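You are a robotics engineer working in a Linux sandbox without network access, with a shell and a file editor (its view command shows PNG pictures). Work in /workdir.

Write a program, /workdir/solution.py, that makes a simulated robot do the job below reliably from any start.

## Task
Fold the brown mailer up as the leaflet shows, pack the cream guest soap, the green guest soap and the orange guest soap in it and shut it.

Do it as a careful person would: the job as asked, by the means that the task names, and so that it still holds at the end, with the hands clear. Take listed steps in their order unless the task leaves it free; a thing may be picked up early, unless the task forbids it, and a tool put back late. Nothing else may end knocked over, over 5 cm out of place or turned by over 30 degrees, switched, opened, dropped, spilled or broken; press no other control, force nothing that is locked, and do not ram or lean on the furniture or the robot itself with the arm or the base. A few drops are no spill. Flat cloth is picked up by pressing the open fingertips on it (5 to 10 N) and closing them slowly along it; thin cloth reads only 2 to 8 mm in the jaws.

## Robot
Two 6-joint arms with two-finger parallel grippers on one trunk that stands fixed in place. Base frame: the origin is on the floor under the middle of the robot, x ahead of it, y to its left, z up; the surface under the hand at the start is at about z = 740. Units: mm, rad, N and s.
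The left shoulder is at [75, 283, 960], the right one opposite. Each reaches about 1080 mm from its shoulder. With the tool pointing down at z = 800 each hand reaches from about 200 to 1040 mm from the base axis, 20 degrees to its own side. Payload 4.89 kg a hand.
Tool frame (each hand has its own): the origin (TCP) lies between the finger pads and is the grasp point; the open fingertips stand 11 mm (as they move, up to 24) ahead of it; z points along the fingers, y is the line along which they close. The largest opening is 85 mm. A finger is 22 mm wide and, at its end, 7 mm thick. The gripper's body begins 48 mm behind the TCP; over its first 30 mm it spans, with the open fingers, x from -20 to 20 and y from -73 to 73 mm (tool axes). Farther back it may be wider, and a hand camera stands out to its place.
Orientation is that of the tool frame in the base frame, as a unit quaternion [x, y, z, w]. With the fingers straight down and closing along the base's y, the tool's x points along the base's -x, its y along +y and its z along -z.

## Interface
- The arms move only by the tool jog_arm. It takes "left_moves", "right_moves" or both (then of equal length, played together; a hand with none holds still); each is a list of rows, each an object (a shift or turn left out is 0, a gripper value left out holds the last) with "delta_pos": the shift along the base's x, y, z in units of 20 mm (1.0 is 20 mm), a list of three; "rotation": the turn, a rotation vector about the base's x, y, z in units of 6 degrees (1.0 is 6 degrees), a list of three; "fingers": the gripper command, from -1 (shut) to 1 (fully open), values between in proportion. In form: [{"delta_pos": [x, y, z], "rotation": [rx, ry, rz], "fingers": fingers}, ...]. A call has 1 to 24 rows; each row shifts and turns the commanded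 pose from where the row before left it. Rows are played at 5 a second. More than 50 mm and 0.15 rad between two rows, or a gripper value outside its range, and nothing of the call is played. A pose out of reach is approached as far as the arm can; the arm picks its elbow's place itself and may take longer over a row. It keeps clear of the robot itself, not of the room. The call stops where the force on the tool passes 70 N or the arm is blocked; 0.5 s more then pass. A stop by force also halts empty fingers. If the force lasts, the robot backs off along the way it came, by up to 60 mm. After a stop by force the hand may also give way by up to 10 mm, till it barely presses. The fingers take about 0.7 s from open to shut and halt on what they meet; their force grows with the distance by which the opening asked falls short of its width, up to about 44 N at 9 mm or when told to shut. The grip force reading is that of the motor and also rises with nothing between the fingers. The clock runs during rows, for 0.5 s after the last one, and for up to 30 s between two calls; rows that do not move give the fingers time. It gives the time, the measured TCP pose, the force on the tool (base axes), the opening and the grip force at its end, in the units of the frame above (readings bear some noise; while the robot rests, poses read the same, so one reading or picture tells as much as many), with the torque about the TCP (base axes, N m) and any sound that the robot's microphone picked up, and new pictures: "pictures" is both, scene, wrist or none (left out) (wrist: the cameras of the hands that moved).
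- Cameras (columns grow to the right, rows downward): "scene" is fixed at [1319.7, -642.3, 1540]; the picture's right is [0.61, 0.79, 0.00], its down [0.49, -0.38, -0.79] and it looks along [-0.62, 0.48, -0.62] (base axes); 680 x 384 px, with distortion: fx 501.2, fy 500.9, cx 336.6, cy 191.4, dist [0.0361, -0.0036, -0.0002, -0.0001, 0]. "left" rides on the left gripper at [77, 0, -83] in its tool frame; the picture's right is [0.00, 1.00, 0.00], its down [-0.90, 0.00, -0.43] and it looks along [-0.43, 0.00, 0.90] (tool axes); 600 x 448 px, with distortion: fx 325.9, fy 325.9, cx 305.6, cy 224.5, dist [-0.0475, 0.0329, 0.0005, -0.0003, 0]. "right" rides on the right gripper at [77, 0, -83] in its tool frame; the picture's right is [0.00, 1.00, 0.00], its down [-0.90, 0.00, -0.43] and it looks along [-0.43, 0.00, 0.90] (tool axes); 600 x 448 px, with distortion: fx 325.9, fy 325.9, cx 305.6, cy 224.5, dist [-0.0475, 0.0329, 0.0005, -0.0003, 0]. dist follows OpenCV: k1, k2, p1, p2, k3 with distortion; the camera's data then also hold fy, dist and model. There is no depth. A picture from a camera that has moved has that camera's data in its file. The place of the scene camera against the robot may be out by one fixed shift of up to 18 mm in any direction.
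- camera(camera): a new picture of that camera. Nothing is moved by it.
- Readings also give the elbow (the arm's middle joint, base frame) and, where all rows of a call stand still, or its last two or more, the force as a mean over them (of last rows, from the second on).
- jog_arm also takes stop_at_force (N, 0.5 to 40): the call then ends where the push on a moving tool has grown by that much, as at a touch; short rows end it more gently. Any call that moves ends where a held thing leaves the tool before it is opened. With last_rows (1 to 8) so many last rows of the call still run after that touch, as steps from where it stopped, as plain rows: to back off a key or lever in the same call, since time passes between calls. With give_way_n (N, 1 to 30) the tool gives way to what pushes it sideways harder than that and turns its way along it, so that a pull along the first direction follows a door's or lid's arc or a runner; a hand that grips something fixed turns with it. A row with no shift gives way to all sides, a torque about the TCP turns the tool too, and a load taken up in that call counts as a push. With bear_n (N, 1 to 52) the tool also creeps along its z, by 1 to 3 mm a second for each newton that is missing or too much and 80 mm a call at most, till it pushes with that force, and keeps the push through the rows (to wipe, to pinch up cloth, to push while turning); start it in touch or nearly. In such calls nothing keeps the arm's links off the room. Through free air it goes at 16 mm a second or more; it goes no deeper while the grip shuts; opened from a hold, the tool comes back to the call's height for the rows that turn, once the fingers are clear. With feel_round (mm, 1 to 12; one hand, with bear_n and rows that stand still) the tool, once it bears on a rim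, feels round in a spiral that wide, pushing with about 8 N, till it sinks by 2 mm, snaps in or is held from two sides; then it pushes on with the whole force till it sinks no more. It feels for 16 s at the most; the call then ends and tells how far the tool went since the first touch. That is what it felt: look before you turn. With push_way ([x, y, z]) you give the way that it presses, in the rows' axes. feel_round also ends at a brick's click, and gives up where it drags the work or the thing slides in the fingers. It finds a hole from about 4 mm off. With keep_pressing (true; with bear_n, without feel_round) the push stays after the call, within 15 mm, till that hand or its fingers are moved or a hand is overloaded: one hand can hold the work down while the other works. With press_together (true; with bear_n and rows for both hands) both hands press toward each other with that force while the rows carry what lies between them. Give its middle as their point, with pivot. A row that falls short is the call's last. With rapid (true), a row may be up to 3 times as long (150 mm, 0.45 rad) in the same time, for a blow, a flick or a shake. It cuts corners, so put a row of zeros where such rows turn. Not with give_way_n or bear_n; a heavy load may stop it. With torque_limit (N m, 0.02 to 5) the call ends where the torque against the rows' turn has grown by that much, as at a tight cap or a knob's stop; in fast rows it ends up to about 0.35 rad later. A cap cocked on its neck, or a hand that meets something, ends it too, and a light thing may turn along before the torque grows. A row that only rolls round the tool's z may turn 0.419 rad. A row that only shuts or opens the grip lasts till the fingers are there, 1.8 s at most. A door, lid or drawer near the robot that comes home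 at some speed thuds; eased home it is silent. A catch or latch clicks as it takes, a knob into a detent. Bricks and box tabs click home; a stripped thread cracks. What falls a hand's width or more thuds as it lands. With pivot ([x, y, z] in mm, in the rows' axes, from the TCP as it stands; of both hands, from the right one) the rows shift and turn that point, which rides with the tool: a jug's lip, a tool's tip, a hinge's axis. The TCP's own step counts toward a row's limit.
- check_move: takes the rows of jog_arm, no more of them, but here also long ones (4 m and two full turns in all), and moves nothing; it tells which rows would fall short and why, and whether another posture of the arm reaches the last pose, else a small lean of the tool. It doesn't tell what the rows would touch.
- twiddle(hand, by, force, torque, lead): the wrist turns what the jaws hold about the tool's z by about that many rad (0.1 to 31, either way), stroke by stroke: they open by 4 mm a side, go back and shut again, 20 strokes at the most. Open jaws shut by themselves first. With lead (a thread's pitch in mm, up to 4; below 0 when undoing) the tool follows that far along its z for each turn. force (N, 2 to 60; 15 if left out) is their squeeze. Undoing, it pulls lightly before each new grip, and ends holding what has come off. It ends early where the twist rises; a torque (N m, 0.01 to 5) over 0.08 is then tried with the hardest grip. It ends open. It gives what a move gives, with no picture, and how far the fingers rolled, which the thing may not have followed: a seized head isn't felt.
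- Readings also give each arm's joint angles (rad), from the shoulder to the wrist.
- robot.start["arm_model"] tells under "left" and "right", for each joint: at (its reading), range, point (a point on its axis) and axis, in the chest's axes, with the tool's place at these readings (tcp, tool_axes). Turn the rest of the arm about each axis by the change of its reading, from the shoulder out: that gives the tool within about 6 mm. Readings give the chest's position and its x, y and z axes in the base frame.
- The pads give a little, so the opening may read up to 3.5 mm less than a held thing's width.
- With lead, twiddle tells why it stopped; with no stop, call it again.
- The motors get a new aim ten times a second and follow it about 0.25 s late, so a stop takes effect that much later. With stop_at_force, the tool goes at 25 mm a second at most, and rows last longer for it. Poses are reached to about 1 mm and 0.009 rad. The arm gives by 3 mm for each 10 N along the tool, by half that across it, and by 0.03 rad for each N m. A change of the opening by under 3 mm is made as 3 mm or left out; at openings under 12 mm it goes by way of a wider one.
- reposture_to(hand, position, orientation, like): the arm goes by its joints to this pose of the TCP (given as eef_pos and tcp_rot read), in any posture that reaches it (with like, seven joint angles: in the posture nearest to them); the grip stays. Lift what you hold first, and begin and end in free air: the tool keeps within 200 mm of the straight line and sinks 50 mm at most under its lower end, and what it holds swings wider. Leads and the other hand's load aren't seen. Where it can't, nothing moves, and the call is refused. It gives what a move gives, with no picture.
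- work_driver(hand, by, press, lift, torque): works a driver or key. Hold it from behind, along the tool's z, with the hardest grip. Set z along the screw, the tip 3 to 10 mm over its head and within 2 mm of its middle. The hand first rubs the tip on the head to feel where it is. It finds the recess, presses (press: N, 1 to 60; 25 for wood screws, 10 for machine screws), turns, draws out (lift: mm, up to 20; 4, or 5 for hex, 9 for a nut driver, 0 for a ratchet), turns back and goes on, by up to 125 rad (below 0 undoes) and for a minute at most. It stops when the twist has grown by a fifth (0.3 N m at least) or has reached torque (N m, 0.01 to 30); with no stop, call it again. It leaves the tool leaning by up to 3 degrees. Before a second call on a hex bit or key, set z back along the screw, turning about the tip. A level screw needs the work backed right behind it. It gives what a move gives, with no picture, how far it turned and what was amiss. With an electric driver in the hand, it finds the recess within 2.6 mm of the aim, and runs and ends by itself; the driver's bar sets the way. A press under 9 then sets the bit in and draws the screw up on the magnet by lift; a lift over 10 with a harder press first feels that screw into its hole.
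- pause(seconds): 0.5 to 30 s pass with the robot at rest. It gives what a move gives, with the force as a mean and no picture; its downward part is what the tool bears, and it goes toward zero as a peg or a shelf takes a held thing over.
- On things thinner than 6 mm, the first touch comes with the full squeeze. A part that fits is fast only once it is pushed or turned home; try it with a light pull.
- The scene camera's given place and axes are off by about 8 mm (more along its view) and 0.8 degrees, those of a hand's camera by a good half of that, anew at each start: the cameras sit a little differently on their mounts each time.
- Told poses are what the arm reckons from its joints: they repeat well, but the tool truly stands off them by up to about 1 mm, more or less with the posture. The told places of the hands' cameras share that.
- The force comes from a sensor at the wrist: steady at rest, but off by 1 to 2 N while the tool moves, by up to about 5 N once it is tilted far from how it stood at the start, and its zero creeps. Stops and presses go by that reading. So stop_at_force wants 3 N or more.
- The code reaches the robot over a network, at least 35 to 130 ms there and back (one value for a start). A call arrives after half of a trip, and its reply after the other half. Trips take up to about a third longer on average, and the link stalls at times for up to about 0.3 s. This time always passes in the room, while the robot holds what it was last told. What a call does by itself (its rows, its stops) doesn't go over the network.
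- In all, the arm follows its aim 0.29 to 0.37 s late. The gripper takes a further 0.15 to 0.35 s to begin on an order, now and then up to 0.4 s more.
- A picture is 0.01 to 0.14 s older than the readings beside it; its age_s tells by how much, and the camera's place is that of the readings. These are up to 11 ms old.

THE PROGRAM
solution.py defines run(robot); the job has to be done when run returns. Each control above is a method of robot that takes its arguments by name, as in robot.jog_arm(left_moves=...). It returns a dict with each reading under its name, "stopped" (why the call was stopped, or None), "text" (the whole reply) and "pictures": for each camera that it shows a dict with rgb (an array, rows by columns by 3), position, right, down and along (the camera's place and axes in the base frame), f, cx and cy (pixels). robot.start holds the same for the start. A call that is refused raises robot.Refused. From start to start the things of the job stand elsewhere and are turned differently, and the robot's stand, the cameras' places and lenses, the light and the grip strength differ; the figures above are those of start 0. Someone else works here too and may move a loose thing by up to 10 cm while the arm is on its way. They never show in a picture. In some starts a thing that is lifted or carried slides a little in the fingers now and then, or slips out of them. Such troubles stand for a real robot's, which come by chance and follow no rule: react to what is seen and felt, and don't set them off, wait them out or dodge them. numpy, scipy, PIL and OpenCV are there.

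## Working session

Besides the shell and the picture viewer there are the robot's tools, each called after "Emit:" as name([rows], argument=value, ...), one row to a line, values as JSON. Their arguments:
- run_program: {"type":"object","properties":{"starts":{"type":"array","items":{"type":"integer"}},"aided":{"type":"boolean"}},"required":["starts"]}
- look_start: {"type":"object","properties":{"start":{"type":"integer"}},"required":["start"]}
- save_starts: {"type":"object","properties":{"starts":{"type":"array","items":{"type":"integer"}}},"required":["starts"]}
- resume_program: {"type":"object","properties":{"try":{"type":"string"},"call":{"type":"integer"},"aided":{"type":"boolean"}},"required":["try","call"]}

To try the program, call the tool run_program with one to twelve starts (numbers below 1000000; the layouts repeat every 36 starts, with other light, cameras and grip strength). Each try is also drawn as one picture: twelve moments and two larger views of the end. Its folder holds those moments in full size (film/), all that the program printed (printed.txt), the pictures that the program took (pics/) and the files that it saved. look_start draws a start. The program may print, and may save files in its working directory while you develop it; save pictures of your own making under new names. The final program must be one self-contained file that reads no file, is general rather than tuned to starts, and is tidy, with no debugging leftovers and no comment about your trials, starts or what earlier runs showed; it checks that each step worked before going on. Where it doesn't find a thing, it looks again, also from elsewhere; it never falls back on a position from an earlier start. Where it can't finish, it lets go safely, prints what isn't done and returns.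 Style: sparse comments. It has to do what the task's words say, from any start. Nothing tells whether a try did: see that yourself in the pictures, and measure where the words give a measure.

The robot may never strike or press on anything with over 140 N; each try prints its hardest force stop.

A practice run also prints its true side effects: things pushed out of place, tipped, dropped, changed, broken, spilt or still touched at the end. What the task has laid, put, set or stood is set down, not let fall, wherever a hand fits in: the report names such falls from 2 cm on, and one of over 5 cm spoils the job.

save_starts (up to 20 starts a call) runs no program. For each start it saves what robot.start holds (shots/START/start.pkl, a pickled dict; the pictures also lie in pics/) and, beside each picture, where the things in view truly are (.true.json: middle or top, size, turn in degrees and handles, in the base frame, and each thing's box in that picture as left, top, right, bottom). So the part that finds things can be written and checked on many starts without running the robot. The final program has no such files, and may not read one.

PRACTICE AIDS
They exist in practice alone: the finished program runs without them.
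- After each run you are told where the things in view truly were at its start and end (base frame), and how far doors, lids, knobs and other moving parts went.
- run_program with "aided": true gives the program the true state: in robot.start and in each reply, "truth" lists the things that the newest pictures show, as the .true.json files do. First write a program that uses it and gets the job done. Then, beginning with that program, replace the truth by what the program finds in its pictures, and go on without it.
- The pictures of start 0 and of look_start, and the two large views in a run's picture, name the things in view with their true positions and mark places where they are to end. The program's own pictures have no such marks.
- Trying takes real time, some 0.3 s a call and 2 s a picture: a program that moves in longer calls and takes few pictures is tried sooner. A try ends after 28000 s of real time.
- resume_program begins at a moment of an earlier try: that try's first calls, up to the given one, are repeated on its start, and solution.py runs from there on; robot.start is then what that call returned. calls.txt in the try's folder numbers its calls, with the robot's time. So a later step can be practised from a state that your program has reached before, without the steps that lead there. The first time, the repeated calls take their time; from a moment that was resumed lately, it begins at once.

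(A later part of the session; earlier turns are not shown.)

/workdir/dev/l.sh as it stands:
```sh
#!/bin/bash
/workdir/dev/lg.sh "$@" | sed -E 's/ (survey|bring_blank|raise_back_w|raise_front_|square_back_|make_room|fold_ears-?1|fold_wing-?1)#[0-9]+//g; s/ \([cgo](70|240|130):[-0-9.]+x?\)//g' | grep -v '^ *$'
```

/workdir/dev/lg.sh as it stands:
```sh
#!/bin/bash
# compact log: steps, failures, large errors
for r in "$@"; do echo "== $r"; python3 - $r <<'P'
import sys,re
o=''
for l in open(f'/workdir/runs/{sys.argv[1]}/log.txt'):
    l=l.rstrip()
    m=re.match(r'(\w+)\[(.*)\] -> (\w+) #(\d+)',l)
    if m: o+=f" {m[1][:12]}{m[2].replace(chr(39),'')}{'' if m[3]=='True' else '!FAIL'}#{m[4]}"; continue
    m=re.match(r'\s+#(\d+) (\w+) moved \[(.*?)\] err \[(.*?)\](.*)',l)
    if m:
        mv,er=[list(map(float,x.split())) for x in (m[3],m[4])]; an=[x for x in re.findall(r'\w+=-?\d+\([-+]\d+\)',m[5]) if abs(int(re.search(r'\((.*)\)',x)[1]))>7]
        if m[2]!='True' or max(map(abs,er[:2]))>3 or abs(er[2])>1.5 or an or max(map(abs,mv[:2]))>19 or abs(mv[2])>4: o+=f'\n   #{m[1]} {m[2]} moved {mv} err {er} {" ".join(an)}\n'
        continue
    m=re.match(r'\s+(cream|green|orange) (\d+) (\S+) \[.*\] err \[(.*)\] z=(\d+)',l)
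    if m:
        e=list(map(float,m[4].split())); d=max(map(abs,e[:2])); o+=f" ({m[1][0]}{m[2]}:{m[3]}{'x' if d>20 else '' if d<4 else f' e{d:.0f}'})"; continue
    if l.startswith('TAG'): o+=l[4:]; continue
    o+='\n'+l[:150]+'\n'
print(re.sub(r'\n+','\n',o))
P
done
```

Emit:
run_program(starts=[50,37,39,40,42,43,44,45], aided=true)

```text
start 50: the program ran to its end; ended at 711 s after 302 calls; force stops 1, the hardest at 70 N; side effects: parcel on the floor; picture: runs/063_start50/film.png
truly, at the start (base frame, mm): brown mailer middle [790.0, -210.0, 741.0], turned 90.0 degrees; cream guest soap middle [622.0, 70.0, 755.0], turned -27.0 degrees; brown mailer inside top [786.0, -210.0, 743.0], turned 90.0 degrees; green guest soap middle [658.0, 135.0, 755.0], turned -32.0 degrees; orange guest soap middle [694.0, 200.0, 755.0], turned -28.0 degrees; brown mailer left back ear middle [708.0, -330.0, 741.0], turned to 0.0 degrees (shut 90.0, open 0.0); brown mailer left inner wall middle [790.0, -394.0, 741.0], turned to 0.0 degrees (shut 90.0, open 0.0); brown mailer left wall top middle [790.0, -365.0, 741.0], turned to 0.0 degrees (shut 90.0, open 0.0); brown mailer left lid wing middle [624.0, -316.0, 741.0], turned to 0.0 degrees (shut 90.0, open 0.0); brown mailer left outer wall middle [790.0, -335.0, 741.0], turned to -0.0 degrees (shut 90.0, open 0.0); guest soap tray middle [658.0, 135.0, 746.0], turned -29.0 degrees; mailer leaflet middle [540.0, -640.0, 873.0], turned 90.0 degrees; brown mailer back wall middle [707.0, -210.0, 741.0], turned to -0.0 degrees (shut 90.0, open 0.0); brown mailer left front ear middle [872.0, -330.0, 741.0], turned to -0.0 degrees (shut 90.0, open 0.0); brown mailer lid middle [625.0, -210.0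, 741.0], turned to -0.0 degrees (shut 90.0, open 0.0); brown mailer tuck flap middle [548.0, -210.0, 741.0], turned to -0.0 degrees (shut 90.0, open 0.0)
truly, at the end (base frame, mm): brown mailer middle [142.0, 999.0, 1.0], turned -166.0 degrees; cream guest soap middle [622.0, 70.0, 755.0], turned -27.0 degrees; brown mailer inside top [143.0, 995.0, 3.0], turned -166.0 degrees; green guest soap middle [658.0, 135.0, 755.0], turned -32.0 degrees; orange guest soap middle [694.0, 200.0, 755.0], turned -28.0 degrees; mailer leaflet middle [540.0, -640.0, 873.0], turned 90.0 degrees
truly, parts that move: brown mailer left back ear turns from 90 (shut) to 0 (open) degrees: 0 at the start, -27.8 to 158.1 on the way, 83.8 at the end; brown mailer left inner wall turns from 90 (shut) to 0 (open) degrees: 0 at the start, 0 to 144.6 on the way, 85.4 at the end; brown mailer left wall top turns from 90 (shut) to 0 (open) degrees: 0 at the start, -2.3 to 68.5 on the way, 38.6 at the end; brown mailer left lid wing turns from 90 (shut) to 0 (open) degrees: 0 at the start, -7.1 to 0.1 on the way, -1.4 at the end; brown mailer left outer wall turns from 90 (shut) to 0 (open) degrees: -0 at the start, -0.1 to 90.5 on the way, 13.7 at the end; brown mailer back wall turns from 90 (shut) to 0 (open) degrees: -0 at the start, -0.1 to 147.9 on the way, 72.9 at the end; brown mailer left front ear turns from 90 (shut) to 0 (open) degrees: -0 at the start, -36.3 to 142.9 on the way, 81.8 at the end; brown mailer lid turns from 90 (shut) to 0 (open) degrees: -0 at the start, -5.1 to 30.8 on the way, 10.8 at the end
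TROUBLE rolling the right wall it did not come out right in four attempts

start 37: the program ran to its end; ended at 988 s after 393 calls; force stops 0; side effects: none; picture: runs/063_start37/film.png
truly, at the start (base frame, mm): brown mailer middle [740.0, -60.0, 741.0], turned 90.0 degrees; cream guest soap middle [869.0, 247.0, 755.0], turned 45.0 degrees; brown mailer inside top [736.0, -60.0, 743.0], turned 90.0 degrees; green guest soap middle [819.0, 301.0, 755.0], turned 40.0 degrees; orange guest soap middle [769.0, 355.0, 755.0], turned 44.0 degrees; brown mailer left outer wall middle [740.0, -185.0, 741.0], turned to -0.0 degrees (shut 90.0, open 0.0); brown mailer left back ear middle [658.0, -180.0, 741.0], turned to 0.0 degrees (shut 90.0, open 0.0); brown mailer left wall top middle [740.0, -215.0, 741.0], turned to 0.0 degrees (shut 90.0, open 0.0); brown mailer left inner wall middle [740.0, -244.0, 741.0], turned to 0.0 degrees (shut 90.0, open 0.0); brown mailer left front ear middle [822.0, -180.0, 741.0], turned to -0.0 degrees (shut 90.0, open 0.0); brown mailer left lid wing middle [574.0, -166.0, 741.0], turned to 0.0 degrees (shut 90.0, open 0.0); brown mailer back wall middle [657.0, -60.0, 741.0], turned to -0.0 degrees (shut 90.0, open 0.0); brown mailer front wall middle [823.0, -60.0, 741.0], turned to 0.0 degrees (shut 90.0, open 0.0); brown mailer lid middle [576.0, -60.0, 741.0], turned to -0.0 degrees (shut 90.0, open 0.0); brown mailer tuck flap middle [498.0, -60.0, 741.0], turned to -0.0 degrees (shut 90.0, open 0.0); brown mailer right back ear middle [658.0, 60.0, 741.0], turned to 0.0 degrees (shut 90.0, open 0.0)
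truly, at the end (base frame, mm): brown mailer middle [400.0, 42.0, 741.0], turned 89.0 degrees; cream guest soap middle [399.0, -10.0, 754.0], turned 0.0 degrees; brown mailer inside top [396.0, 42.0, 743.0], turned 89.0 degrees; green guest soap middle [401.0, 92.0, 754.0], turned 0.0 degrees; orange guest soap middle [401.0, 40.0, 754.0], turned 4.0 degrees; mailer leaflet middle [426.0, -490.0, 873.0], turned 89.0 degrees; brown mailer left wall top middle [398.0, -54.0, 794.0], turned to 93.3 degrees (shut 90.0, open 0.0); brown mailer left outer wall middle [398.0, -57.0, 768.0], turned to 89.5 degrees (shut 90.0, open 0.0); brown mailer left lid wing middle [398.0, -46.0, 773.0], turned to 88.8 degrees (shut 90.0, open 0.0); brown mailer left inner wall middle [398.0, -50.0, 768.0], turned to 85.9 degrees (shut 90.0, open 0.0); brown mailer lid middle [399.0, 42.0, 792.0], turned to 91.4 degrees (shut 90.0, open 0.0)
truly, parts that move: brown mailer left outer wall turns from 90 (shut) to 0 (open) degrees: -0 at the start, -0.1 to 90.5 on the way, 89.5 at the end; brown mailer left back ear turns from 90 (shut) to 0 (open) degrees: 0 at the start, -27.8 to 153.2 on the way, 89.5 at the end; brown mailer left wall top turns from 90 (shut) to 0 (open) degrees: 0 at the start, -2.3 to 94 on the way, 93.3 at the end; brown mailer left inner wall turns from 90 (shut) to 0 (open) degrees: 0 at the start, -0.1 to 109.5 on the way, 85.9 at the end; brown mailer left front ear turns from 90 (shut) to 0 (open) degrees: -0 at the start, -27.9 to 145.7 on the way, 89.5 at the end; brown mailer left lid wing turns from 90 (shut) to 0 (open) degrees: 0 at the start, -1.5 to 149.1 on the way, 88.8 at the end; brown mailer back wall turns from 90 (shut) to 0 (open) degrees: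 -0 at the start, -0.1 to 147.9 on the way, 91 at the end; brown mailer front wall turns from 90 (shut) to 0 (open) degrees: 0 at the start, 0 to 146.6 on the way, 89.4 at the end
DONE

start 39: the program ran to its end; ended at 1045 s after 419 calls; force stops 1, the hardest at 70 N; side effects: none; picture: runs/063_start39/film.png
truly, at the start (base frame, mm): brown mailer middle [790.0, -60.0, 741.0], turned 90.0 degrees; cream guest soap middle [869.0, 333.0, 755.0], turned 122.0 degrees; brown mailer inside top [786.0, -60.0, 743.0], turned 90.0 degrees; green guest soap middle [805.0, 295.0, 755.0], turned 117.0 degrees; orange guest soap middle [741.0, 258.0, 755.0], turned 121.0 degrees; brown mailer tuck flap middle [548.0, -60.0, 741.0], turned to -0.0 degrees (shut 90.0, open 0.0); brown mailer left lid wing middle [624.0, -166.0, 741.0], turned to 0.0 degrees (shut 90.0, open 0.0); brown mailer lid middle [626.0, -60.0, 741.0], turned to -0.0 degrees (shut 90.0, open 0.0); brown mailer left back ear middle [708.0, -180.0, 741.0], turned to 0.0 degrees (shut 90.0, open 0.0); brown mailer back wall middle [707.0, -60.0, 741.0], turned to -0.0 degrees (shut 90.0, open 0.0); brown mailer right lid wing middle [624.0, 46.0, 741.0], turned to 0.0 degrees (shut 90.0, open 0.0); brown mailer left outer wall middle [790.0, -185.0, 741.0], turned to -0.0 degrees (shut 90.0, open 0.0); brown mailer right back ear middle [708.0, 59.0, 741.0], turned to 0.0 degrees (shut 90.0, open 0.0); brown mailer left wall top middle [790.0, -215.0, 741.0], turned to 0.0 degrees (shut 90.0, open 0.0); brown mailer left inner wall middle [790.0, -244.0, 741.0], turned to 0.0 degrees (shut 90.0, open 0.0); mailer leaflet middle [540.0, -490.0, 873.0], turned 90.0 degrees
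truly, at the end (base frame, mm): brown mailer middle [419.0, -8.0, 741.0], turned 91.0 degrees; cream guest soap middle [414.0, -59.0, 754.0], turned 2.0 degrees; brown mailer inside top [415.0, -8.0, 743.0], turned 91.0 degrees; green guest soap middle [415.0, 47.0, 754.0], turned 1.0 degrees; orange guest soap middle [417.0, -7.0, 754.0], turned 2.0 degrees; mailer leaflet middle [540.0, -490.0, 873.0], turned 90.0 degrees; brown mailer left wall top middle [421.0, -103.0, 794.0], turned to 91.8 degrees (shut 90.0, open 0.0); brown mailer left outer wall middle [421.0, -106.0, 768.0], turned to 89.5 degrees (shut 90.0, open 0.0); brown mailer left lid wing middle [420.0, -95.0, 773.0], turned to 88.8 degrees (shut 90.0, open 0.0); brown mailer left inner wall middle [421.0, -99.0, 768.0], turned to 87.4 degrees (shut 90.0, open 0.0); brown mailer lid middle [418.0, -8.0, 792.0], turned to 91.2 degrees (shut 90.0, open 0.0)
truly, parts that move: brown mailer tuck flap turns from 90 (shut) to 0 (open) degrees: -0 at the start, -0 to 100.7 on the way, 88.2 at the end; brown mailer left lid wing turns from 90 (shut) to 0 (open) degrees: 0 at the start, -1.5 to 148.9 on the way, 88.8 at the end; brown mailer lid turns from 90 (shut) to 0 (open) degrees: -0 at the start, -1.5 to 91.2 on the way, 91.2 at the end; brown mailer left back ear turns from 90 (shut) to 0 (open) degrees: 0 at the start, -28.4 to 151.6 on the way, 89.5 at the end; brown mailer back wall turns from 90 (shut) to 0 (open) degrees: -0 at the start, -0.1 to 148.3 on the way, 91.2 at the end; brown mailer right lid wing turns from 90 (shut) to 0 (open) degrees: 0 at the start, -8.7 to 145.9 on the way, 88.8 at the end; brown mailer left outer wall turns from 90 (shut) to 0 (open) degrees: -0 at the start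, -0.1 to 90.5 on the way, 89.5 at the end; brown mailer right back ear turns from 90 (shut) to 0 (open) degrees: 0 at the start, -28.4 to 150.1 on the way, 89.5 at the end
DONE

start 40: the program ran to its end; ended at 993 s after 396 calls; force stops 0; side effects: none; picture: runs/063_start40/film.png
truly, at the start (base frame, mm): brown mailer middle [840.0, -260.0, 741.0], turned 90.0 degrees; cream guest soap middle [813.0, 47.0, 755.0], turned -34.0 degrees; brown mailer inside top [836.0, -260.0, 743.0], turned 90.0 degrees; green guest soap middle [856.0, 107.0, 755.0], turned -39.0 degrees; orange guest soap middle [899.0, 167.0, 755.0], turned -35.0 degrees; brown mailer left lid wing middle [674.0, -366.0, 741.0], turned to 0.0 degrees (shut 90.0, open 0.0); brown mailer left back ear middle [758.0, -380.0, 741.0], turned to 0.0 degrees (shut 90.0, open 0.0); brown mailer lid middle [675.0, -260.0, 741.0], turned to -0.0 degrees (shut 90.0, open 0.0); brown mailer back wall middle [757.0, -260.0, 741.0], turned to -0.0 degrees (shut 90.0, open 0.0); brown mailer tuck flap middle [598.0, -260.0, 741.0], turned to -0.0 degrees (shut 90.0, open 0.0); brown mailer left outer wall middle [840.0, -385.0, 741.0], turned to -0.0 degrees (shut 90.0, open 0.0); brown mailer left wall top middle [840.0, -415.0, 741.0], turned to 0.0 degrees (shut 90.0, open 0.0); brown mailer left inner wall middle [840.0, -444.0, 741.0], turned to 0.0 degrees (shut 90.0, open 0.0); brown mailer right lid wing middle [674.0, -154.0, 741.0], turned to 0.0 degrees (shut 90.0, open 0.0); guest soap tray middle [856.0, 107.0, 746.0], turned -36.0 degrees; brown mailer left front ear middle [922.0, -380.0, 741.0], turned to -0.0 degrees (shut 90.0, open 0.0)
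truly, at the end (base frame, mm): brown mailer middle [572.0, 6.0, 741.0], turned 92.0 degrees; cream guest soap middle [571.0, -51.0, 754.0], turned 180.0 degrees; brown mailer inside top [568.0, 6.0, 743.0], turned 92.0 degrees; green guest soap middle [570.0, 62.0, 754.0], turned -176.0 degrees; orange guest soap middle [571.0, 6.0, 754.0], turned -175.0 degrees; brown mailer left wall top middle [575.0, -89.0, 794.0], turned to 91.5 degrees (shut 90.0, open 0.0); brown mailer left outer wall middle [575.0, -92.0, 768.0], turned to 89.5 degrees (shut 90.0, open 0.0); brown mailer left lid wing middle [575.0, -81.0, 773.0], turned to 88.8 degrees (shut 90.0, open 0.0); brown mailer left inner wall middle [575.0, -85.0, 768.0], turned to 87.8 degrees (shut 90.0, open 0.0); brown mailer lid middle [571.0, 6.0, 792.0], turned to 91.3 degrees (shut 90.0, open 0.0)
truly, parts that move: brown mailer left lid wing turns from 90 (shut) to 0 (open) degrees: 0 at the start, -1.3 to 149.2 on the way, 88.8 at the end; brown mailer left back ear turns from 90 (shut) to 0 (open) degrees: 0 at the start, -30.4 to 152.8 on the way, 89.5 at the end; brown mailer lid turns from 90 (shut) to 0 (open) degrees: -0 at the start, -1.6 to 91.3 on the way, 91.3 at the end; brown mailer back wall turns from 90 (shut) to 0 (open) degrees: -0 at the start, -0.1 to 148.7 on the way, 91 at the end; brown mailer tuck flap turns from 90 (shut) to 0 (open) degrees: -0 at the start, -0 to 101.6 on the way, 88.1 at the end; brown mailer left outer wall turns from 90 (shut) to 0 (open) degrees: -0 at the start, -0.1 to 90.5 on the way, 89.5 at the end; brown mailer left wall top turns from 90 (shut) to 0 (open) degrees: 0 at the start, -2.3 to 93.4 on the way, 91.5 at the end; brown mailer left inner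 wall turns from 90 (shut) to 0 (open) degrees: 0 at the start, 0 to 110.4 on the way, 87.8 at the end
DONE

start 42: the program ran to its end; ended at 955 s after 371 calls; force stops 0; side effects: none; picture: runs/063_start42/film.png
truly, at the start (base frame, mm): brown mailer middle [790.0, -210.0, 741.0], turned 90.0 degrees; cream guest soap middle [911.0, 125.0, 755.0], turned 39.0 degrees; brown mailer inside top [786.0, -210.0, 743.0], turned 90.0 degrees; green guest soap middle [867.0, 184.0, 755.0], turned 34.0 degrees; orange guest soap middle [823.0, 243.0, 755.0], turned 38.0 degrees; brown mailer left lid wing middle [624.0, -316.0, 741.0], turned to 0.0 degrees (shut 90.0, open 0.0); brown mailer left back ear middle [708.0, -330.0, 741.0], turned to 0.0 degrees (shut 90.0, open 0.0); brown mailer lid middle [625.0, -210.0, 741.0], turned to -0.0 degrees (shut 90.0, open 0.0); brown mailer back wall middle [707.0, -210.0, 741.0], turned to -0.0 degrees (shut 90.0, open 0.0); brown mailer left outer wall middle [790.0, -335.0, 741.0], turned to -0.0 degrees (shut 90.0, open 0.0); brown mailer tuck flap middle [548.0, -210.0, 741.0], turned to -0.0 degrees (shut 90.0, open 0.0); brown mailer left wall top middle [790.0, -365.0, 741.0], turned to 0.0 degrees (shut 90.0, open 0.0); brown mailer left inner wall middle [790.0, -394.0, 741.0], turned to 0.0 degrees (shut 90.0, open 0.0); brown mailer right lid wing middle [624.0, -104.0, 741.0], turned to 0.0 degrees (shut 90.0, open 0.0); brown mailer right back ear middle [708.0, -91.0, 741.0], turned to 0.0 degrees (shut 90.0, open 0.0); brown mailer left front ear middle [872.0, -330.0, 741.0], turned to -0.0 degrees (shut 90.0, open 0.0)
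truly, at the end (base frame, mm): brown mailer middle [425.0, -19.0, 741.0], turned 82.0 degrees; cream guest soap middle [417.0, -69.0, 754.0], turned -8.0 degrees; brown mailer inside top [421.0, -18.0, 743.0], turned 82.0 degrees; green guest soap middle [432.0, 37.0, 754.0], turned -10.0 degrees; orange guest soap middle [426.0, -16.0, 754.0], turned -8.0 degrees; brown mailer left lid wing middle [414.0, -106.0, 815.0], turned to 87.5 degrees (shut 90.0, open 0.0); brown mailer left wall top middle [413.0, -113.0, 794.0], turned to 91.7 degrees (shut 90.0, open 0.0); brown mailer tuck flap middle [477.0, -26.0, 861.0], turned to 46.3 degrees (shut 90.0, open 0.0); brown mailer left outer wall middle [412.0, -116.0, 768.0], turned to 89.5 degrees (shut 90.0, open 0.0); brown mailer left inner wall middle [413.0, -109.0, 768.0], turned to 87.6 degrees (shut 90.0, open 0.0); mailer leaflet middle [540.0, -640.0, 873.0], turned 90.0 degrees; brown mailer lid middle [413.0, -17.0, 829.0], turned to 49.4 degrees (shut 90.0, open 0.0); brown mailer front wall middle [481.0, -26.0, 768.0], turned to 89.6 degrees (shut 90.0, open 0.0)
truly, parts that move: brown mailer left lid wing turns from 90 (shut) to 0 (open) degrees: 0 at the start, -1.4 to 148.5 on the way, 87.5 at the end; brown mailer left back ear turns from 90 (shut) to 0 (open) degrees: 0 at the start, -33.9 to 153.6 on the way, 89.5 at the end; brown mailer lid turns from 90 (shut) to 0 (open) degrees: -0 at the start, -5.2 to 80.8 on the way, 49.4 at the end; brown mailer back wall turns from 90 (shut) to 0 (open) degrees: -0 at the start, -0.1 to 149.6 on the way, 91.4 at the end; brown mailer left outer wall turns from 90 (shut) to 0 (open) degrees: -0 at the start, -0.1 to 90.5 on the way, 89.5 at the end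; brown mailer tuck flap turns from 90 (shut) to 0 (open) degrees: -0 at the start, -0 to 90.2 on the way, 46.3 at the end; brown mailer left wall top turns from 90 (shut) to 0 (open) degrees: 0 at the start, -2.5 to 93.9 on the way, 91.7 at the end; brown mailer left inner wall turns from 90 (shut) to 0 (open) degrees: 0 at the start, 0 to 108.7 on the way, 87.6 at the end
DONE

start 43: the program ran to its end; ended at 922 s after 372 calls; force stops 0; side effects: none; picture: runs/063_start43/film.png
truly, at the start (base frame, mm): brown mailer middle [790.0, -110.0, 741.0], turned 90.0 degrees; cream guest soap middle [725.0, 332.0, 755.0], turned 139.0 degrees; brown mailer inside top [786.0, -110.0, 743.0], turned 90.0 degrees; green guest soap middle [675.0, 277.0, 755.0], turned 134.0 degrees; orange guest soap middle [624.0, 223.0, 755.0], turned 138.0 degrees; brown mailer left back ear middle [708.0, -230.0, 741.0], turned to 0.0 degrees (shut 90.0, open 0.0); brown mailer left lid wing middle [624.0, -216.0, 741.0], turned to 0.0 degrees (shut 90.0, open 0.0); guest soap tray middle [675.0, 277.0, 746.0], turned 137.0 degrees; brown mailer left wall top middle [790.0, -265.0, 741.0], turned to 0.0 degrees (shut 90.0, open 0.0); brown mailer left outer wall middle [790.0, -235.0, 741.0], turned to -0.0 degrees (shut 90.0, open 0.0); brown mailer left inner wall middle [790.0, -294.0, 741.0], turned to 0.0 degrees (shut 90.0, open 0.0); brown mailer back wall middle [707.0, -110.0, 741.0], turned to -0.0 degrees (shut 90.0, open 0.0); brown mailer lid middle [626.0, -110.0, 741.0], turned to -0.0 degrees (shut 90.0, open 0.0); brown mailer tuck flap middle [548.0, -110.0, 741.0], turned to -0.0 degrees (shut 90.0, open 0.0); brown mailer left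 front ear middle [872.0, -230.0, 741.0], turned to -0.0 degrees (shut 90.0, open 0.0); brown mailer front wall middle [873.0, -110.0, 741.0], turned to 0.0 degrees (shut 90.0, open 0.0)
truly, at the end (base frame, mm): brown mailer middle [446.0, 9.0, 741.0], turned 91.0 degrees; cream guest soap middle [444.0, -48.0, 754.0], turned 2.0 degrees; brown mailer inside top [442.0, 9.0, 743.0], turned 91.0 degrees; green guest soap middle [438.0, 60.0, 754.0], turned 1.0 degrees; orange guest soap middle [441.0, 6.0, 754.0], turned 2.0 degrees; mailer leaflet middle [532.0, -553.0, 873.0], turned 91.0 degrees; brown mailer left wall top middle [447.0, -87.0, 794.0], turned to 91.3 degrees (shut 90.0, open 0.0); brown mailer left outer wall middle [447.0, -90.0, 768.0], turned to 89.5 degrees (shut 90.0, open 0.0); brown mailer left lid wing middle [447.0, -79.0, 773.0], turned to 88.8 degrees (shut 90.0, open 0.0); brown mailer left inner wall middle [447.0, -83.0, 768.0], turned to 88.0 degrees (shut 90.0, open 0.0); guest soap tray middle [675.0, 278.0, 746.0], turned 137.0 degrees; brown mailer lid middle [445.0, 9.0, 792.0], turned to 91.4 degrees (shut 90.0, open 0.0)
truly, parts that move: brown mailer left back ear turns from 90 (shut) to 0 (open) degrees: 0 at the start, -27.8 to 152.1 on the way, 89.5 at the end; brown mailer left lid wing turns from 90 (shut) to 0 (open) degrees: 0 at the start, -1.5 to 146.6 on the way, 88.8 at the end; brown mailer left wall top turns from 90 (shut) to 0 (open) degrees: 0 at the start, -2.3 to 93.1 on the way, 91.3 at the end; brown mailer left outer wall turns from 90 (shut) to 0 (open) degrees: -0 at the start, -0.1 to 90.5 on the way, 89.5 at the end; brown mailer left inner wall turns from 90 (shut) to 0 (open) degrees: 0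 at the start, -0.1 to 109.5 on the way, 88 at the end; brown mailer back wall turns from 90 (shut) to 0 (open) degrees: -0 at the start, -0.1 to 148 on the way, 91 at the end; brown mailer lid turns from 90 (shut) to 0 (open) degrees: -0 at the start, -1.5 to 91.4 on the way, 91.4 at the end; brown mailer tuck flap turns from 90 (shut) to 0 (open) degrees: -0 at the start, -0 to 99.7 on the way, 88 at the end
DONE

start 44: the program ran to its end; ended at 952 s after 382 calls; force stops 1, the hardest at 70 N; side effects: none; picture: runs/063_start44/film.png
truly, at the start (base frame, mm): brown mailer middle [890.0, -210.0, 741.0], turned 90.0 degrees; cream guest soap middle [917.0, 259.0, 755.0], turned -179.0 degrees; brown mailer inside top [886.0, -210.0, 743.0], turned 90.0 degrees; green guest soap middle [916.0, 185.0, 755.0], turned 176.0 degrees; orange guest soap middle [914.0, 111.0, 755.0], turned 180.0 degrees; brown mailer left lid wing middle [724.0, -316.0, 741.0], turned to 0.0 degrees (shut 90.0, open 0.0); brown mailer tuck flap middle [648.0, -210.0, 741.0], turned to -0.0 degrees (shut 90.0, open 0.0); guest soap tray middle [916.0, 185.0, 746.0], turned 179.0 degrees; brown mailer lid middle [725.0, -210.0, 741.0], turned to -0.0 degrees (shut 90.0, open 0.0); brown mailer left back ear middle [808.0, -330.0, 741.0], turned to 0.0 degrees (shut 90.0, open 0.0); brown mailer back wall middle [807.0, -210.0, 741.0], turned to -0.0 degrees (shut 90.0, open 0.0); brown mailer right lid wing middle [724.0, -104.0, 741.0], turned to 0.0 degrees (shut 90.0, open 0.0); brown mailer left outer wall middle [890.0, -335.0, 741.0], turned to -0.0 degrees (shut 90.0, open 0.0); brown mailer left wall top middle [890.0, -365.0, 741.0], turned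 to 0.0 degrees (shut 90.0, open 0.0); mailer leaflet middle [607.0, -650.0, 873.0], turned 93.0 degrees; brown mailer left inner wall middle [890.0, -394.0, 741.0], turned to 0.0 degrees (shut 90.0, open 0.0)
truly, at the end (base frame, mm): brown mailer middle [551.0, -2.0, 741.0], turned 91.0 degrees; cream guest soap middle [540.0, -60.0, 754.0], turned -4.0 degrees; brown mailer inside top [547.0, -2.0, 743.0], turned 91.0 degrees; green guest soap middle [541.0, 53.0, 754.0], turned 4.0 degrees; orange guest soap middle [545.0, -4.0, 754.0], turned -1.0 degrees; brown mailer left wall top middle [552.0, -97.0, 794.0], turned to 90.6 degrees (shut 90.0, open 0.0); brown mailer left outer wall middle [552.0, -100.0, 768.0], turned to 89.5 degrees (shut 90.0, open 0.0); brown mailer left lid wing middle [551.0, -89.0, 773.0], turned to 88.8 degrees (shut 90.0, open 0.0); brown mailer left inner wall middle [552.0, -93.0, 768.0], turned to 88.7 degrees (shut 90.0, open 0.0); mailer leaflet middle [607.0, -650.0, 873.0], turned 93.0 degrees; brown mailer lid middle [550.0, -2.0, 792.0], turned to 91.4 degrees (shut 90.0, open 0.0)
truly, parts that move: brown mailer left lid wing turns from 90 (shut) to 0 (open) degrees: 0 at the start, -1.5 to 148.9 on the way, 88.8 at the end; brown mailer tuck flap turns from 90 (shut) to 0 (open) degrees: -0 at the start, -0 to 106.7 on the way, 88.1 at the end; brown mailer lid turns from 90 (shut) to 0 (open) degrees: -0 at the start, -2.1 to 91.4 on the way, 91.4 at the end; brown mailer left back ear turns from 90 (shut) to 0 (open) degrees: 0 at the start, -27.8 to 151 on the way, 89.5 at the end; brown mailer back wall turns from 90 (shut) to 0 (open) degrees: -0 at the start, -0.1 to 148.1 on the way, 91 at the end; brown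 mailer right lid wing turns from 90 (shut) to 0 (open) degrees: 0 at the start, -16.5 to 151.3 on the way, 88.9 at the end; brown mailer left outer wall turns from 90 (shut) to 0 (open) degrees: -0 at the start, -0.1 to 90.5 on the way, 89.5 at the end; brown mailer left wall top turns from 90 (shut) to 0 (open) degrees: 0 at the start, -2.3 to 92.6 on the way, 90.6 at the end
DONE

start 45: the program ran to its end; ended at 980 s after 392 calls; force stops 0; side effects: none; picture: runs/063_start45/film.png
truly, at the start (base frame, mm): brown mailer middle [740.0, -110.0, 741.0], turned 90.0 degrees; cream guest soap middle [840.0, 192.0, 755.0], turned 22.0 degrees; brown mailer inside top [736.0, -110.0, 743.0], turned 90.0 degrees; green guest soap middle [814.0, 261.0, 755.0], turned 17.0 degrees; orange guest soap middle [788.0, 330.0, 755.0], turned 21.0 degrees; brown mailer lid middle [576.0, -110.0, 741.0], turned to -0.0 degrees (shut 90.0, open 0.0); brown mailer tuck flap middle [498.0, -110.0, 741.0], turned to -0.0 degrees (shut 90.0, open 0.0); brown mailer left lid wing middle [574.0, -216.0, 741.0], turned to 0.0 degrees (shut 90.0, open 0.0); brown mailer back wall middle [657.0, -110.0, 741.0], turned to -0.0 degrees (shut 90.0, open 0.0); brown mailer left back ear middle [658.0, -230.0, 741.0], turned to 0.0 degrees (shut 90.0, open 0.0); brown mailer right lid wing middle [574.0, -4.0, 741.0], turned to 0.0 degrees (shut 90.0, open 0.0); guest soap tray middle [814.0, 261.0, 746.0], turned 20.0 degrees; brown mailer right back ear middle [658.0, 10.0, 741.0], turned to 0.0 degrees (shut 90.0, open 0.0); brown mailer left outer wall middle [740.0, -235.0, 741.0], turned to -0.0 degrees (shut 90.0, open 0.0); brown mailer left wall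 top middle [740.0, -265.0, 741.0], turned to 0.0 degrees (shut 90.0, open 0.0); brown mailer right inner wall middle [740.0, 74.0, 741.0], turned to 0.0 degrees (shut 90.0, open 0.0)
truly, at the end (base frame, mm): brown mailer middle [430.0, 9.0, 741.0], turned 89.0 degrees; cream guest soap middle [431.0, -44.0, 754.0], turned -179.0 degrees; brown mailer inside top [426.0, 9.0, 743.0], turned 89.0 degrees; green guest soap middle [432.0, 60.0, 754.0], turned 179.0 degrees; orange guest soap middle [434.0, 8.0, 754.0], turned 179.0 degrees; mailer leaflet middle [487.0, -549.0, 873.0], turned 89.0 degrees; brown mailer left wall top middle [429.0, -86.0, 794.0], turned to 91.8 degrees (shut 90.0, open 0.0); brown mailer left outer wall middle [429.0, -89.0, 768.0], turned to 89.5 degrees (shut 90.0, open 0.0); brown mailer left lid wing middle [429.0, -78.0, 773.0], turned to 88.8 degrees (shut 90.0, open 0.0); brown mailer left inner wall middle [429.0, -82.0, 768.0], turned to 87.4 degrees (shut 90.0, open 0.0); brown mailer lid middle [430.0, 9.0, 792.0], turned to 91.4 degrees (shut 90.0, open 0.0)
truly, parts that move: brown mailer lid turns from 90 (shut) to 0 (open) degrees: -0 at the start, -1.7 to 91.4 on the way, 91.4 at the end; brown mailer tuck flap turns from 90 (shut) to 0 (open) degrees: -0 at the start, -0 to 108 on the way, 88.1 at the end; brown mailer left lid wing turns from 90 (shut) to 0 (open) degrees: 0 at the start, -0.6 to 147.2 on the way, 88.8 at the end; brown mailer back wall turns from 90 (shut) to 0 (open) degrees: -0 at the start, -0 to 147 on the way, 91 at the end; brown mailer left back ear turns from 90 (shut) to 0 (open) degrees: 0 at the start, -25.9 to 152.6 on the way, 89.5 at the end; brown mailer right lid wing turns from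 90 (shut) to 0 (open) degrees: 0 at the start, -13.1 to 147.8 on the way, 88.8 at the end; brown mailer right back ear turns from 90 (shut) to 0 (open) degrees: 0 at the start, -25.9 to 157.1 on the way, 89.5 at the end; brown mailer left outer wall turns from 90 (shut) to 0 (open) degrees: -0 at the start, -0.1 to 90.5 on the way, 89.5 at the end
DONE
```

```bash
cd /workdir; dev/l.sh 063_start{50,37,39,40,42,43,44,45}; cat dev/tr.sh
```

```text
== 063_start50
1798407435_7607_182
   #64 True moved [1.6, -0.3, 0.1] err [-0.0, 0.3, -0.1] flap=19(+10)
   #91 True moved [-1.0, -0.3, -0.9] err [-0.2, -0.5, -0.3] flap=19(+12)
   #119 True moved [-0.2, 0.0, 0.0] err [-3.7, -0.6, 0.5] 
   STOP 179 stopped in row 3 (left hand): the force on the tool passed its limit at 70 N (the readings are from after the stop); the commanded pose is
   #199 True moved [1.4, -0.4, 0.8] err [-2.5, -10.6, -0.6] 
 fold_side-1!FAIL#199
   #230 True moved [2.5, 11.6, -0.4] err [-4.4, 1.9, 0.4] 
 fold_side-1!FAIL#231
   #263 True moved [-2.7, 3.1, 1.7] err [-3.1, 2.8, -0.9] 
   #264 True moved [3.1, -2.8, 0.9] err [0.8, -9.8, 0.3] 
 fold_side-1!FAIL#264
   #295 False moved [-274.8, 976.8, -76.3] err [274.8, -976.8, 76.3] 
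   #301 True moved [-130.8, 1000.8, -68.3] err [187.5, -999.3, 76.0] 
   #302 True moved [-187.5, 999.3, -76.0] err [163.7, -999.2, 76.1] back=73(+21)
 fold_side-1!FAIL#302
TROUBLE rolling the right wall it did not come out right in four attempts
== 063_start37
1798407437_7631_86
   #188 True moved [-0.1, 0.1, 0.2] err [3.4, 1.7, 0.6] 
 fold_side-1#189 fold_side1#265
   SHORT 280 left  row 20 (row 20: joint 3 at its end (1 is at the shoulder); short by 8.0 mm and 0.105 rad)
 packcream#296 packgreen#316 pack_betweenorange#338 shut_lid#393
DONE
== 063_start39
1798407436_7615_107
   #185 True moved [-0.6, 1.2, 0.2] err [7.9, 0.3, -0.3] 
 fold_side-1#186
   STOP 228 stopped in row 5 (left hand): the force on the tool passed its limit at 70 N (the readings are from after the stop); the commanded pose is
  BLOCKED fold_side #229 stopped in row 5 (left hand): the force on the tool passed its limit at 70 N (the readings are from
 fold_side1#285
   STOP 315 stopped in row 9 (left hand): the force on the tool changed by as much as was asked; the commanded pose now lies on the row's line, as far
 packcream#322 packgreen#342 pack_betweenorange#364 shut_lid#419
DONE
== 063_start40
1798407408_7593_704
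   #184 True moved [0.6, 1.3, 0.1] err [-4.9, -0.1, -1.5] 
 fold_side-1#185 fold_side1#249 packcream#284 packgreen#319 pack_betweenorange#341 shut_lid#396
DONE
== 063_start42
1798407437_7625_680
   #63 True moved [2.7, 0.3, 1.1] err [3.1, 0.5, -1.0] 
   #184 True moved [-0.5, 0.4, 0.8] err [4.9, 1.3, 0.0] 
 fold_side-1#185 fold_side1#250
   SHORT 255 left  row 20 (row 20: joint 3 at its end (1 is at the shoulder); short by 4.0 mm and 0.07 rad)
 packcream#271
   SHORT 276 left  row 20 (row 20: joint 3 at its end (1 is at the shoulder); short by 4.0 mm and 0.14 rad)
 packgreen#292 pack_betweenorange#314
   #370 True moved [-57.7, -4.7, -6.0] err [24.6, -1.3, -0.4] lid=49(+34)
 shut_lid#371
DONE
== 063_start43
1798407408_7579_63
   #181 True moved [-0.8, 2.0, 0.1] err [10.0, -1.3, -0.4] 
 fold_side-1#182 fold_side1#255 packcream#275 packgreen#295 pack_betweenorange#317 shut_lid#372
DONE
== 063_start44
1798407408_7587_575
   #183 True moved [0.3, 1.8, -0.4] err [4.7, -1.4, 0.8] 
 fold_side-1#184
   STOP 238 stopped in row 2 (right hand): the force on the tool passed its limit at 70 N (the readings are from after the stop); the commanded pose i
 fold_side1#252 packcream#273
   STOP 298 stopped in row 15 (left hand): the force on the tool changed by as much as was asked; the commanded pose now lies on the row's line, as fa
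 packgreen#304 pack_betweenorange#327 shut_lid#382
DONE
== 063_start45
1798407409_7599_735
   #12 True moved [2.7, 2.2, -0.4] err [-3.1, -1.2, 0.5] 
   #15 True moved [3.1, 1.2, -0.5] err [-3.4, -0.5, 0.5] 
   #20 True moved [3.4, 0.5, -0.5] err [-3.1, -0.7, 0.4] 
   #90 True moved [0.2, 2.1, -2.4] err [-1.4, -3.1, 0.6] 
   #108 True moved [3.4, 3.1, 0.4] err [-2.2, -3.2, 0.3] 
   #119 True moved [-0.9, 4.0, 0.0] err [-1.7, -3.1, 0.4] 
   #183 True moved [2.3, 3.6, -0.3] err [7.4, -3.2, -0.1] 
   #184 True moved [-7.4, 3.2, 0.1] err [-1.5, -3.3, 0.1] 
 fold_side-1#184
   #261 True moved [-1.2, 3.0, -0.6] err [-0.7, -3.1, 0.5] 
 fold_side1#261 packcream#292 packgreen#313 pack_betweenorange#336
   #370 True moved [1.0, 4.0, -1.6] err [-1.1, -3.3, 0.9] 
 shut_lid#392
DONE
#!/bin/bash
awk -v a=$2 -v b=$3 '$1+0>=a && $1+0<=b' /workdir/runs/$1/trace.txt | sed -E -e 's/ jog//' -e 's/STOP stopped in (row [0-9]+) \([a-z ]+\): the held thing left the tool[^|]*/LEFT-TOOL \1 /' -e "s/ (${4:-zzz})[A-Za-z]*=[-0-9]+//g" | cut -c1-${5:-230}
```

```bash
cd /workdir; dev/tr.sh 063_start50 146 200 'flap|lid|Lwing|Rwing|L[bf]' 250
```

```text
146 t=372 l[5 35 3 -90 7 6] w0.0 F(-5 2 35) R[-2 -229 10 90 -0 -0] w0.0 F(0 1 -0)  | front=82 back=80 d=[ 0.5  0.2 -0.2]
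147 t=373 l[5 35 3 -90 7 6] w0.0 F(-4 3 35) R[-2 -227 5 90 -0 -0] w0.0 F(0 -0 -0)  | front=82 back=80 d=[ 0.5  0.2 -0.2]
148 t=375 l[5 35 3 -90 7 6] w0.0 F(-4 3 35) R[-1 -220 -0 90 0 1] w0.0 F(-0 -16 3)  | front=82 back=80 RfrontE=84 d=[ 0.5  0.2 -0.2]
149 t=379 l[6 36 3 -90 7 5] w0.0 F(-3 6 35) R[-1 -211 27 90 -0 1] w0.0 F(-1 -21 9)  | Rinner=20 front=82 Rtop=11 back=80 RfrontE=84 d=[ 0.5  1.2 -0.2]
150 t=380 l[6 36 3 -90 7 5] w0.0 F(-3 6 35) R[-2 -230 30 90 -0 -0] w0.0 F(1 1 -1)  | front=82 Rinner=6 back=80 d=[ 0.5  1.2 -0.2]
151 t=381 l[6 36 3 -90 7 5] w0.0 F(-3 5 35) R[-1 -228 4 90 -0 -0] w0.0 F(0 -0 0)  | Rinner=6 front=82 back=80 d=[ 0.5  1.2 -0.2]
152 t=384 l[6 36 3 -90 7 5] w0.0 F(-3 6 35) R[-2 -218 -0 90 0 1] w0.0 F(-1 -15 3)  | Rinner=6 front=82 back=80 RfrontE=84 d=[ 0.5  1.2 -0.2]
153 t=387 l[6 36 3 -90 7 5] w0.0 F(-3 6 35) R[-1 -157 41 90 -0 0] w0.0 F(2 -3 -0)  | Rinner=91 Rtop=12 front=82 Router=6 back=80 RfrontE=84 RbackE=94 d=[ 1.5  1.2 -0.2]
154 pau t=391 l[6 36 3 -90 7 5] w0.0 F(-3 6 35) r[-1 -157 41 90 -0 0] w0.0 F(1 -3 -0)  | Rinner=92 Rtop=12 front=82 Router=6 back=80 RfrontE=84 RbackE=94 d=[ 1.5  1.2 -0.2]
155 t=393 l[6 36 3 -90 7 5] w0.0 F(-3 6 36) R[-1 -226 80 90 -0 -0] w0.0 F(1 0 -1)  | front=82 back=80 Rinner=51 d=[ 1.5  1.2 -0.2]
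156 t=397 l[6 36 3 -90 7 5] w0.0 F(-3 5 35) R[-1 -173 16 180 0 0] w65.0 F(1 1 -0)  | Rinner=51 front=82 back=80 RfrontE=84 RbackE=94 d=[ 1.5  1.2 -0.2]
157 t=399 l[6 36 3 -90 7 5] w0.0 F(-3 5 35) R[-1 -157 35 180 -0 -0] w2.7 F(0 2 0)  | Rinner=82 Rtop=6 front=82 RfrontE=84 RbackE=94 back=80 d=[ 1.5  1.2 -0.2]
158 t=402 l[6 36 3 -90 7 5] w0.0 F(-3 4 36) R[-1 -97 87 180 0 0] w2.7 F(1 -2 -9)  | Rinner=3 Rtop=-2 front=82 back=80 Router=90 RbackE=94 RfrontE=90 d=[ 1.5  1.2 -0.2]
159 pau t=408 l[6 36 3 -90 7 5] w0.0 F(-3 4 36) r[-1 -97 88 180 0 0] w2.7 F(1 -2 -10)  | Rinner=2 Rtop=-2 front=82 back=80 Router=90 RbackE=94 RfrontE=90 d=[ 1.5  1.2 -0.2]
160 t=410 l[6 36 3 -90 7 6] w0.0 F(-3 4 35) R[-1 -106 79 180 0 0] w49.0 F(1 0 -0)  | Rinner=24 front=82 back=80 Router=61 RbackE=94 RfrontE=84 d=[ 1.5  1.2 -0.2]
161 t=411 l[6 36 3 -90 7 6] w0.0 F(-2 4 34) R[-1 -121 125 180 0 0] w49.0 F(0 -0 -0)  | front=82 Rinner=25 back=80 RbackE=94 d=[ 1.5  1.2 -0.2]
162 t=413 l[6 36 3 -90 7 5] w0.0 F(-2 4 34) R[-1 -186 71 180 -0 -0] w0.0 F(0 -0 -1)  | Rinner=25 front=82 back=80 Router=50 RfrontE=84 d=[ 1.5  1.2 -0.2]
163 t=414 l[6 36 3 -90 7 6] w0.0 F(-2 4 35) R[-1 -105 67 180 -0 0] w0.0 F(1 -1 1)  | Rinner=35 Rtop=3 Router=86 front=82 RbackE=94 RfrontE=89 back=80 d=[ 1.5  1.2 -0.2]
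164 t=417 l[6 36 3 -90 7 6] w0.0 F(-1 4 34) R[-0 -92 58 181 0 -2] w0.0 F(-4 -9 31)  | Rtop=61 Rinner=37 Router=90 RbackE=98 RfrontE=90 front=82 back=75 d=[ 1.5  1.2 -0.2]
165 pau t=424 l[6 36 3 -90 7 5] w0.0 F(-1 4 34) r[-0 -92 58 181 0 -2] w0.0 F(-3 -8 30)  | Rtop=64 Rinner=30 Router=90 RbackE=99 RfrontE=90 front=82 back=75 d=[ 1.5  1.2 -0.2]
166 t=424 l[6 36 3 -90 7 5] w0.0 F(-2 5 35) R[-0 -94 60 180 -0 -1] w0.0 F(1 -7 0)  | Rtop=53 Rinner=30 Router=88 RbackE=94 front=82 RfrontE=89 back=79 d=[ 1.5  1.2 -0.2]
167 t=426 l[6 36 3 -90 7 5] w0.0 F(-2 4 35) R[-1 -106 56 180 -0 -0] w59.3 F(1 -0 0)  | Rtop=49 Rinner=44 Router=86 RbackE=94 RfrontE=89 front=82 back=79 d=[ 1.5  1.2 -0.2]
168 t=428 l[6 36 3 -90 7 6] w0.0 F(-2 4 34) R[-1 -105 45 180 -0 -0] w59.7 F(1 0 3)  | Rtop=61 Router=89 Rinner=68 RbackE=93 RfrontE=89 front=82 back=79 d=[ 1.5  1.2 -0.2]
169 t=430 l[5 37 3 -90 7 5] w0.0 F(-4 8 36) R[-0 -84 46 181 0 -3] w42.2 F(-1 -16 5)  | Rtop=59 Rinner=64 Router=85 RfrontE=88 RbackE=88 front=82 back=80 d=[-0.5  2.2 -1.2]
170 t=431 l[5 37 3 -90 7 5] w0.0 F(-4 8 35) R[-0 -85 34 181 1 -3] w34.6 F(-0 -14 10)  | Rtop=58 Rinner=79 Router=87 RfrontE=89 RbackE=89 front=82 back=79 d=[-0.5  2.2 -2.2]
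171 t=433 l[5 37 3 -90 7 5] w0.0 F(0 -1 4) R[-0 -86 18 180 -0 -1] w24.3 F(2 2 -2)  LEFT-TOOL row 5 | Rinner=105 Router=89 Rtop=55 RfrontE=89 RbackE=89 front=82 back=79 d=[-0.5  2.2 -2.2]
172 t=435 L[5 37 3 -90 7 5] w0.0 F(-6 5 38) r[-0 -86 17 180 -0 -1] w23.9 F(3 1 -2)  | Rinner=105 Router=89 Rtop=55 RfrontE=89 RbackE=89 front=82 back=80 d=[-0.5  2.2 -2.2]
173 t=436 l[5 37 3 -90 7 5] w0.0 F(-6 5 38) R[-0 -88 14 180 -0 -0] w23.2 F(0 3 2)  | Rinner=108 Router=89 Rtop=56 RfrontE=89 RbackE=89 front=82 back=80 d=[-0.5  2.2 -2.2]
174 t=438 l[5 36 3 -90 7 5] w0.0 F(-6 4 38) R[-0 -93 13 179 -0 -0] w9.5 F(2 7 -0)  | Rinner=121 Router=90 Rtop=59 RfrontE=90 RbackE=90 front=82 back=81 d=[-0.5  2.2 -2.2]
175 t=441 l[5 36 3 -90 7 5] w0.0 F(-4 4 37) R[0 -93 13 179 -0 -0] w9.5 F(-5 1 36)  | Rinner=118 Router=90 Rtop=61 RfrontE=90 RbackE=90 front=82 back=82 d=[-0.5  1.2 -2.2]
176 t=443 l[5 36 3 -90 7 5] w0.0 F(-4 4 37) R[1 -93 9 179 -0 -0] w9.5 F(-6 0 41)  | Rinner=116 Router=90 Rtop=64 RfrontE=90 RbackE=90 front=82 back=82 d=[-0.5  1.2 -2.2]
177 t=445 l[6 36 3 -90 7 5] w0.0 F(-4 3 37) R[2 -93 3 179 -1 -0] w9.5 F(-3 -0 41)  | Router=90 Rinner=114 Rtop=66 RfrontE=90 RbackE=90 front=82 back=82 d=[-0.5  1.2 -1.2]
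178 t=447 l[6 36 3 -90 7 5] w0.0 F(-5 3 38) R[-0 -95 2 180 -0 0] w38.4 F(2 1 -1)  | Router=89 Rinner=108 Rtop=56 RfrontE=89 RbackE=89 front=82 back=82 d=[-0.5  1.2 -2.2]
179 t=448 l[5 36 4 -90 7 5] w0.0 F(-1 0 6) R[1 -95 51 180 -0 0] w38.4 F(2 -2 4)  STOP stopped in row 3 (left hand): the force on the tool passed its limit at 70 N (the readings | Rinner=69 Rtop=50 RfrontE=84 Router=44 RbackE=78 front=82 back=81 d=[-0
180 t=450 L[6 36 3 -90 7 6] w0.0 F(-3 5 38) r[-0 -95 24 180 -0 0] w38.4 F(1 -1 2)  | Rinner=93 RfrontE=85 Router=11 RbackE=85 Rtop=61 front=82 back=84 d=[-0.5 18.2 -2.2]
181 t=451 l[6 36 3 -90 7 6] w0.0 F(-2 5 38) R[-2 -149 102 180 -0 -0] w38.0 F(1 1 -1)  | front=82 back=84 Rinner=69 Rtop=38 Router=28 RfrontE=80 d=[-0.5 18.2 -2.2]
182 t=455 l[7 36 3 -90 7 6] w0.0 F(-3 4 38) R[16 -121 87 90 -0 -20] w44.1 F(1 1 0)  | front=82 Rinner=69 back=84 Rtop=38 RfrontE=80 Router=28 RbackE=83 d=[-0.5 18.2 -2.2]
183 t=456 l[7 36 3 -90 7 6] w0.0 F(-2 4 37) R[10 -103 46 90 -1 -21] w46.7 F(2 -7 27)  | Rinner=70 Rtop=57 RfrontE=85 Router=28 front=82 RbackE=83 back=84 d=[-0.5 18.2 -2.2]
184 t=458 l[6 36 4 -90 7 6] w0.0 F(-0 -0 4) R[7 -102 16 90 -0 -20] w44.5 F(-0 1 2)  LEFT-TOOL row 6 | Rinner=105 RfrontE=84 Rtop=68 front=85 RbackE=94 back=88 d=[-0.5 18.2 -2.2]
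185 t=460 L[6 36 3 -90 7 6] w0.0 F(-3 5 38) r[7 -102 16 90 -0 -20] w44.5 F(1 0 2)  | Rinner=105 RfrontE=84 Rtop=68 front=85 RbackE=94 back=88 d=[-0.5 18.2 -2.2]
186 t=462 l[6 36 3 -90 7 6] w0.0 F(-3 4 38) R[8 -102 39 90 -0 -20] w44.1 F(1 1 -0)  | Rinner=90 RfrontE=84 Rtop=50 Router=15 front=85 RbackE=94 back=88 d=[-0.5 18.2 -2.2]
187 t=463 l[6 36 3 -90 7 6] w0.0 F(-2 5 38) R[18 -122 116 90 -0 -20] w44.1 F(0 2 -0)  | front=85 back=88 Rinner=69 Rtop=38 RfrontE=84 RbackE=94 d=[-0.5 18.2 -2.2]
188 t=464 l[6 36 3 -90 7 6] w0.0 F(-3 4 38) R[18 -121 115 90 -0 -20] w44.1 F(1 1 -0)  | front=85 back=88 Rinner=69 Rtop=38 RfrontE=84 RbackE=94 d=[-0.5 18.2 -2.2]
189 t=465 l[7 36 3 -90 7 6] w0.0 F(-3 4 38) R[8 -102 64 90 0 -20] w44.5 F(2 1 0)  | Rinner=75 front=85 RfrontE=84 back=88 Rtop=40 Router=16 RbackE=94 d=[-0.5 18.2 -2.2]
190 t=468 l[7 36 3 -90 7 6] w0.0 F(-3 4 38) R[9 -102 35 90 -0 -20] w44.5 F(1 2 1)  | Rinner=96 RfrontE=84 front=85 Rtop=50 RbackE=94 back=88 d=[-0.5 18.2 -2.2]
191 t=469 l[7 36 3 -90 7 6] w0.0 F(-2 4 38) R[19 -122 116 90 -0 -20] w44.1 F(1 1 -1)  | front=85 back=88 Rinner=69 RfrontE=84 RbackE=94 Rtop=38 d=[-0.5 18.2 -2.2]
192 t=473 l[7 36 3 -90 7 6] w0.0 F(-3 4 38) R[59 -320 328 60 -0 -0] w58.1 F(1 1 -1)  | front=85 back=88 RfrontE=84 RbackE=94 Router=15 d=[-0.5 18.2 -2.2]
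193 t=474 L[15 45 109 -90 7 6] w0.0 F(-0 -0 0) r[59 -320 330 60 -0 -0] w58.1 F(1 -0 -1)  | front=85 back=81 RfrontE=84 RbackE=94 d=[-0.5 18.2 -1.2]
194 t=478 L[62 552 234 -60 0 0] w59.7 F(-0 -1 0) r[60 -320 330 60 -0 -0] w58.1 F(0 0 -1)  | Rinner=69 Rtop=38 RfrontE=84 Router=15 RbackE=94 d=[-0.5 18.2 -1.2]
195 t=482 l[62 552 239 -60 0 0] w59.7 F(-0 -1 -0) R[49 0 248 0 16 0] w85.1 F(1 1 -0)  | front=85 RfrontE=84 Rinner=69 RbackE=94 back=81 Router=15 d=[-0.5 18.2 -1.2]
197 t=484 l[62 552 239 -60 0 0] w59.7 F(-0 -1 -0) R[-72 0 306 0 -0 0] w85.1 F(1 0 -0)  | back=81 RbackE=94 Rinner=69 RfrontE=84 front=85 Router=15 d=[-0.5 18.2 -1.2]
199 t=488 l[45 535 239 -58 0 0] w59.7 F(-0 -1 0) R[72 -318 338 62 -0 -0] w60.0 F(0 1 0)  | Rinner=69 Rtop=38 RfrontE=84 Router=15 RbackE=94 d=[ 1.4 -0.4  0.8]
200 t=493 L[16 36 104 -90 7 6] w0.0 F(-0 -0 1) r[72 -308 330 62 -0 -0] w60.0 F(0 1 -1)  | front=85 back=81 RfrontE=84 RbackE=94 d=[ 2.5 10.6  0.6]
```

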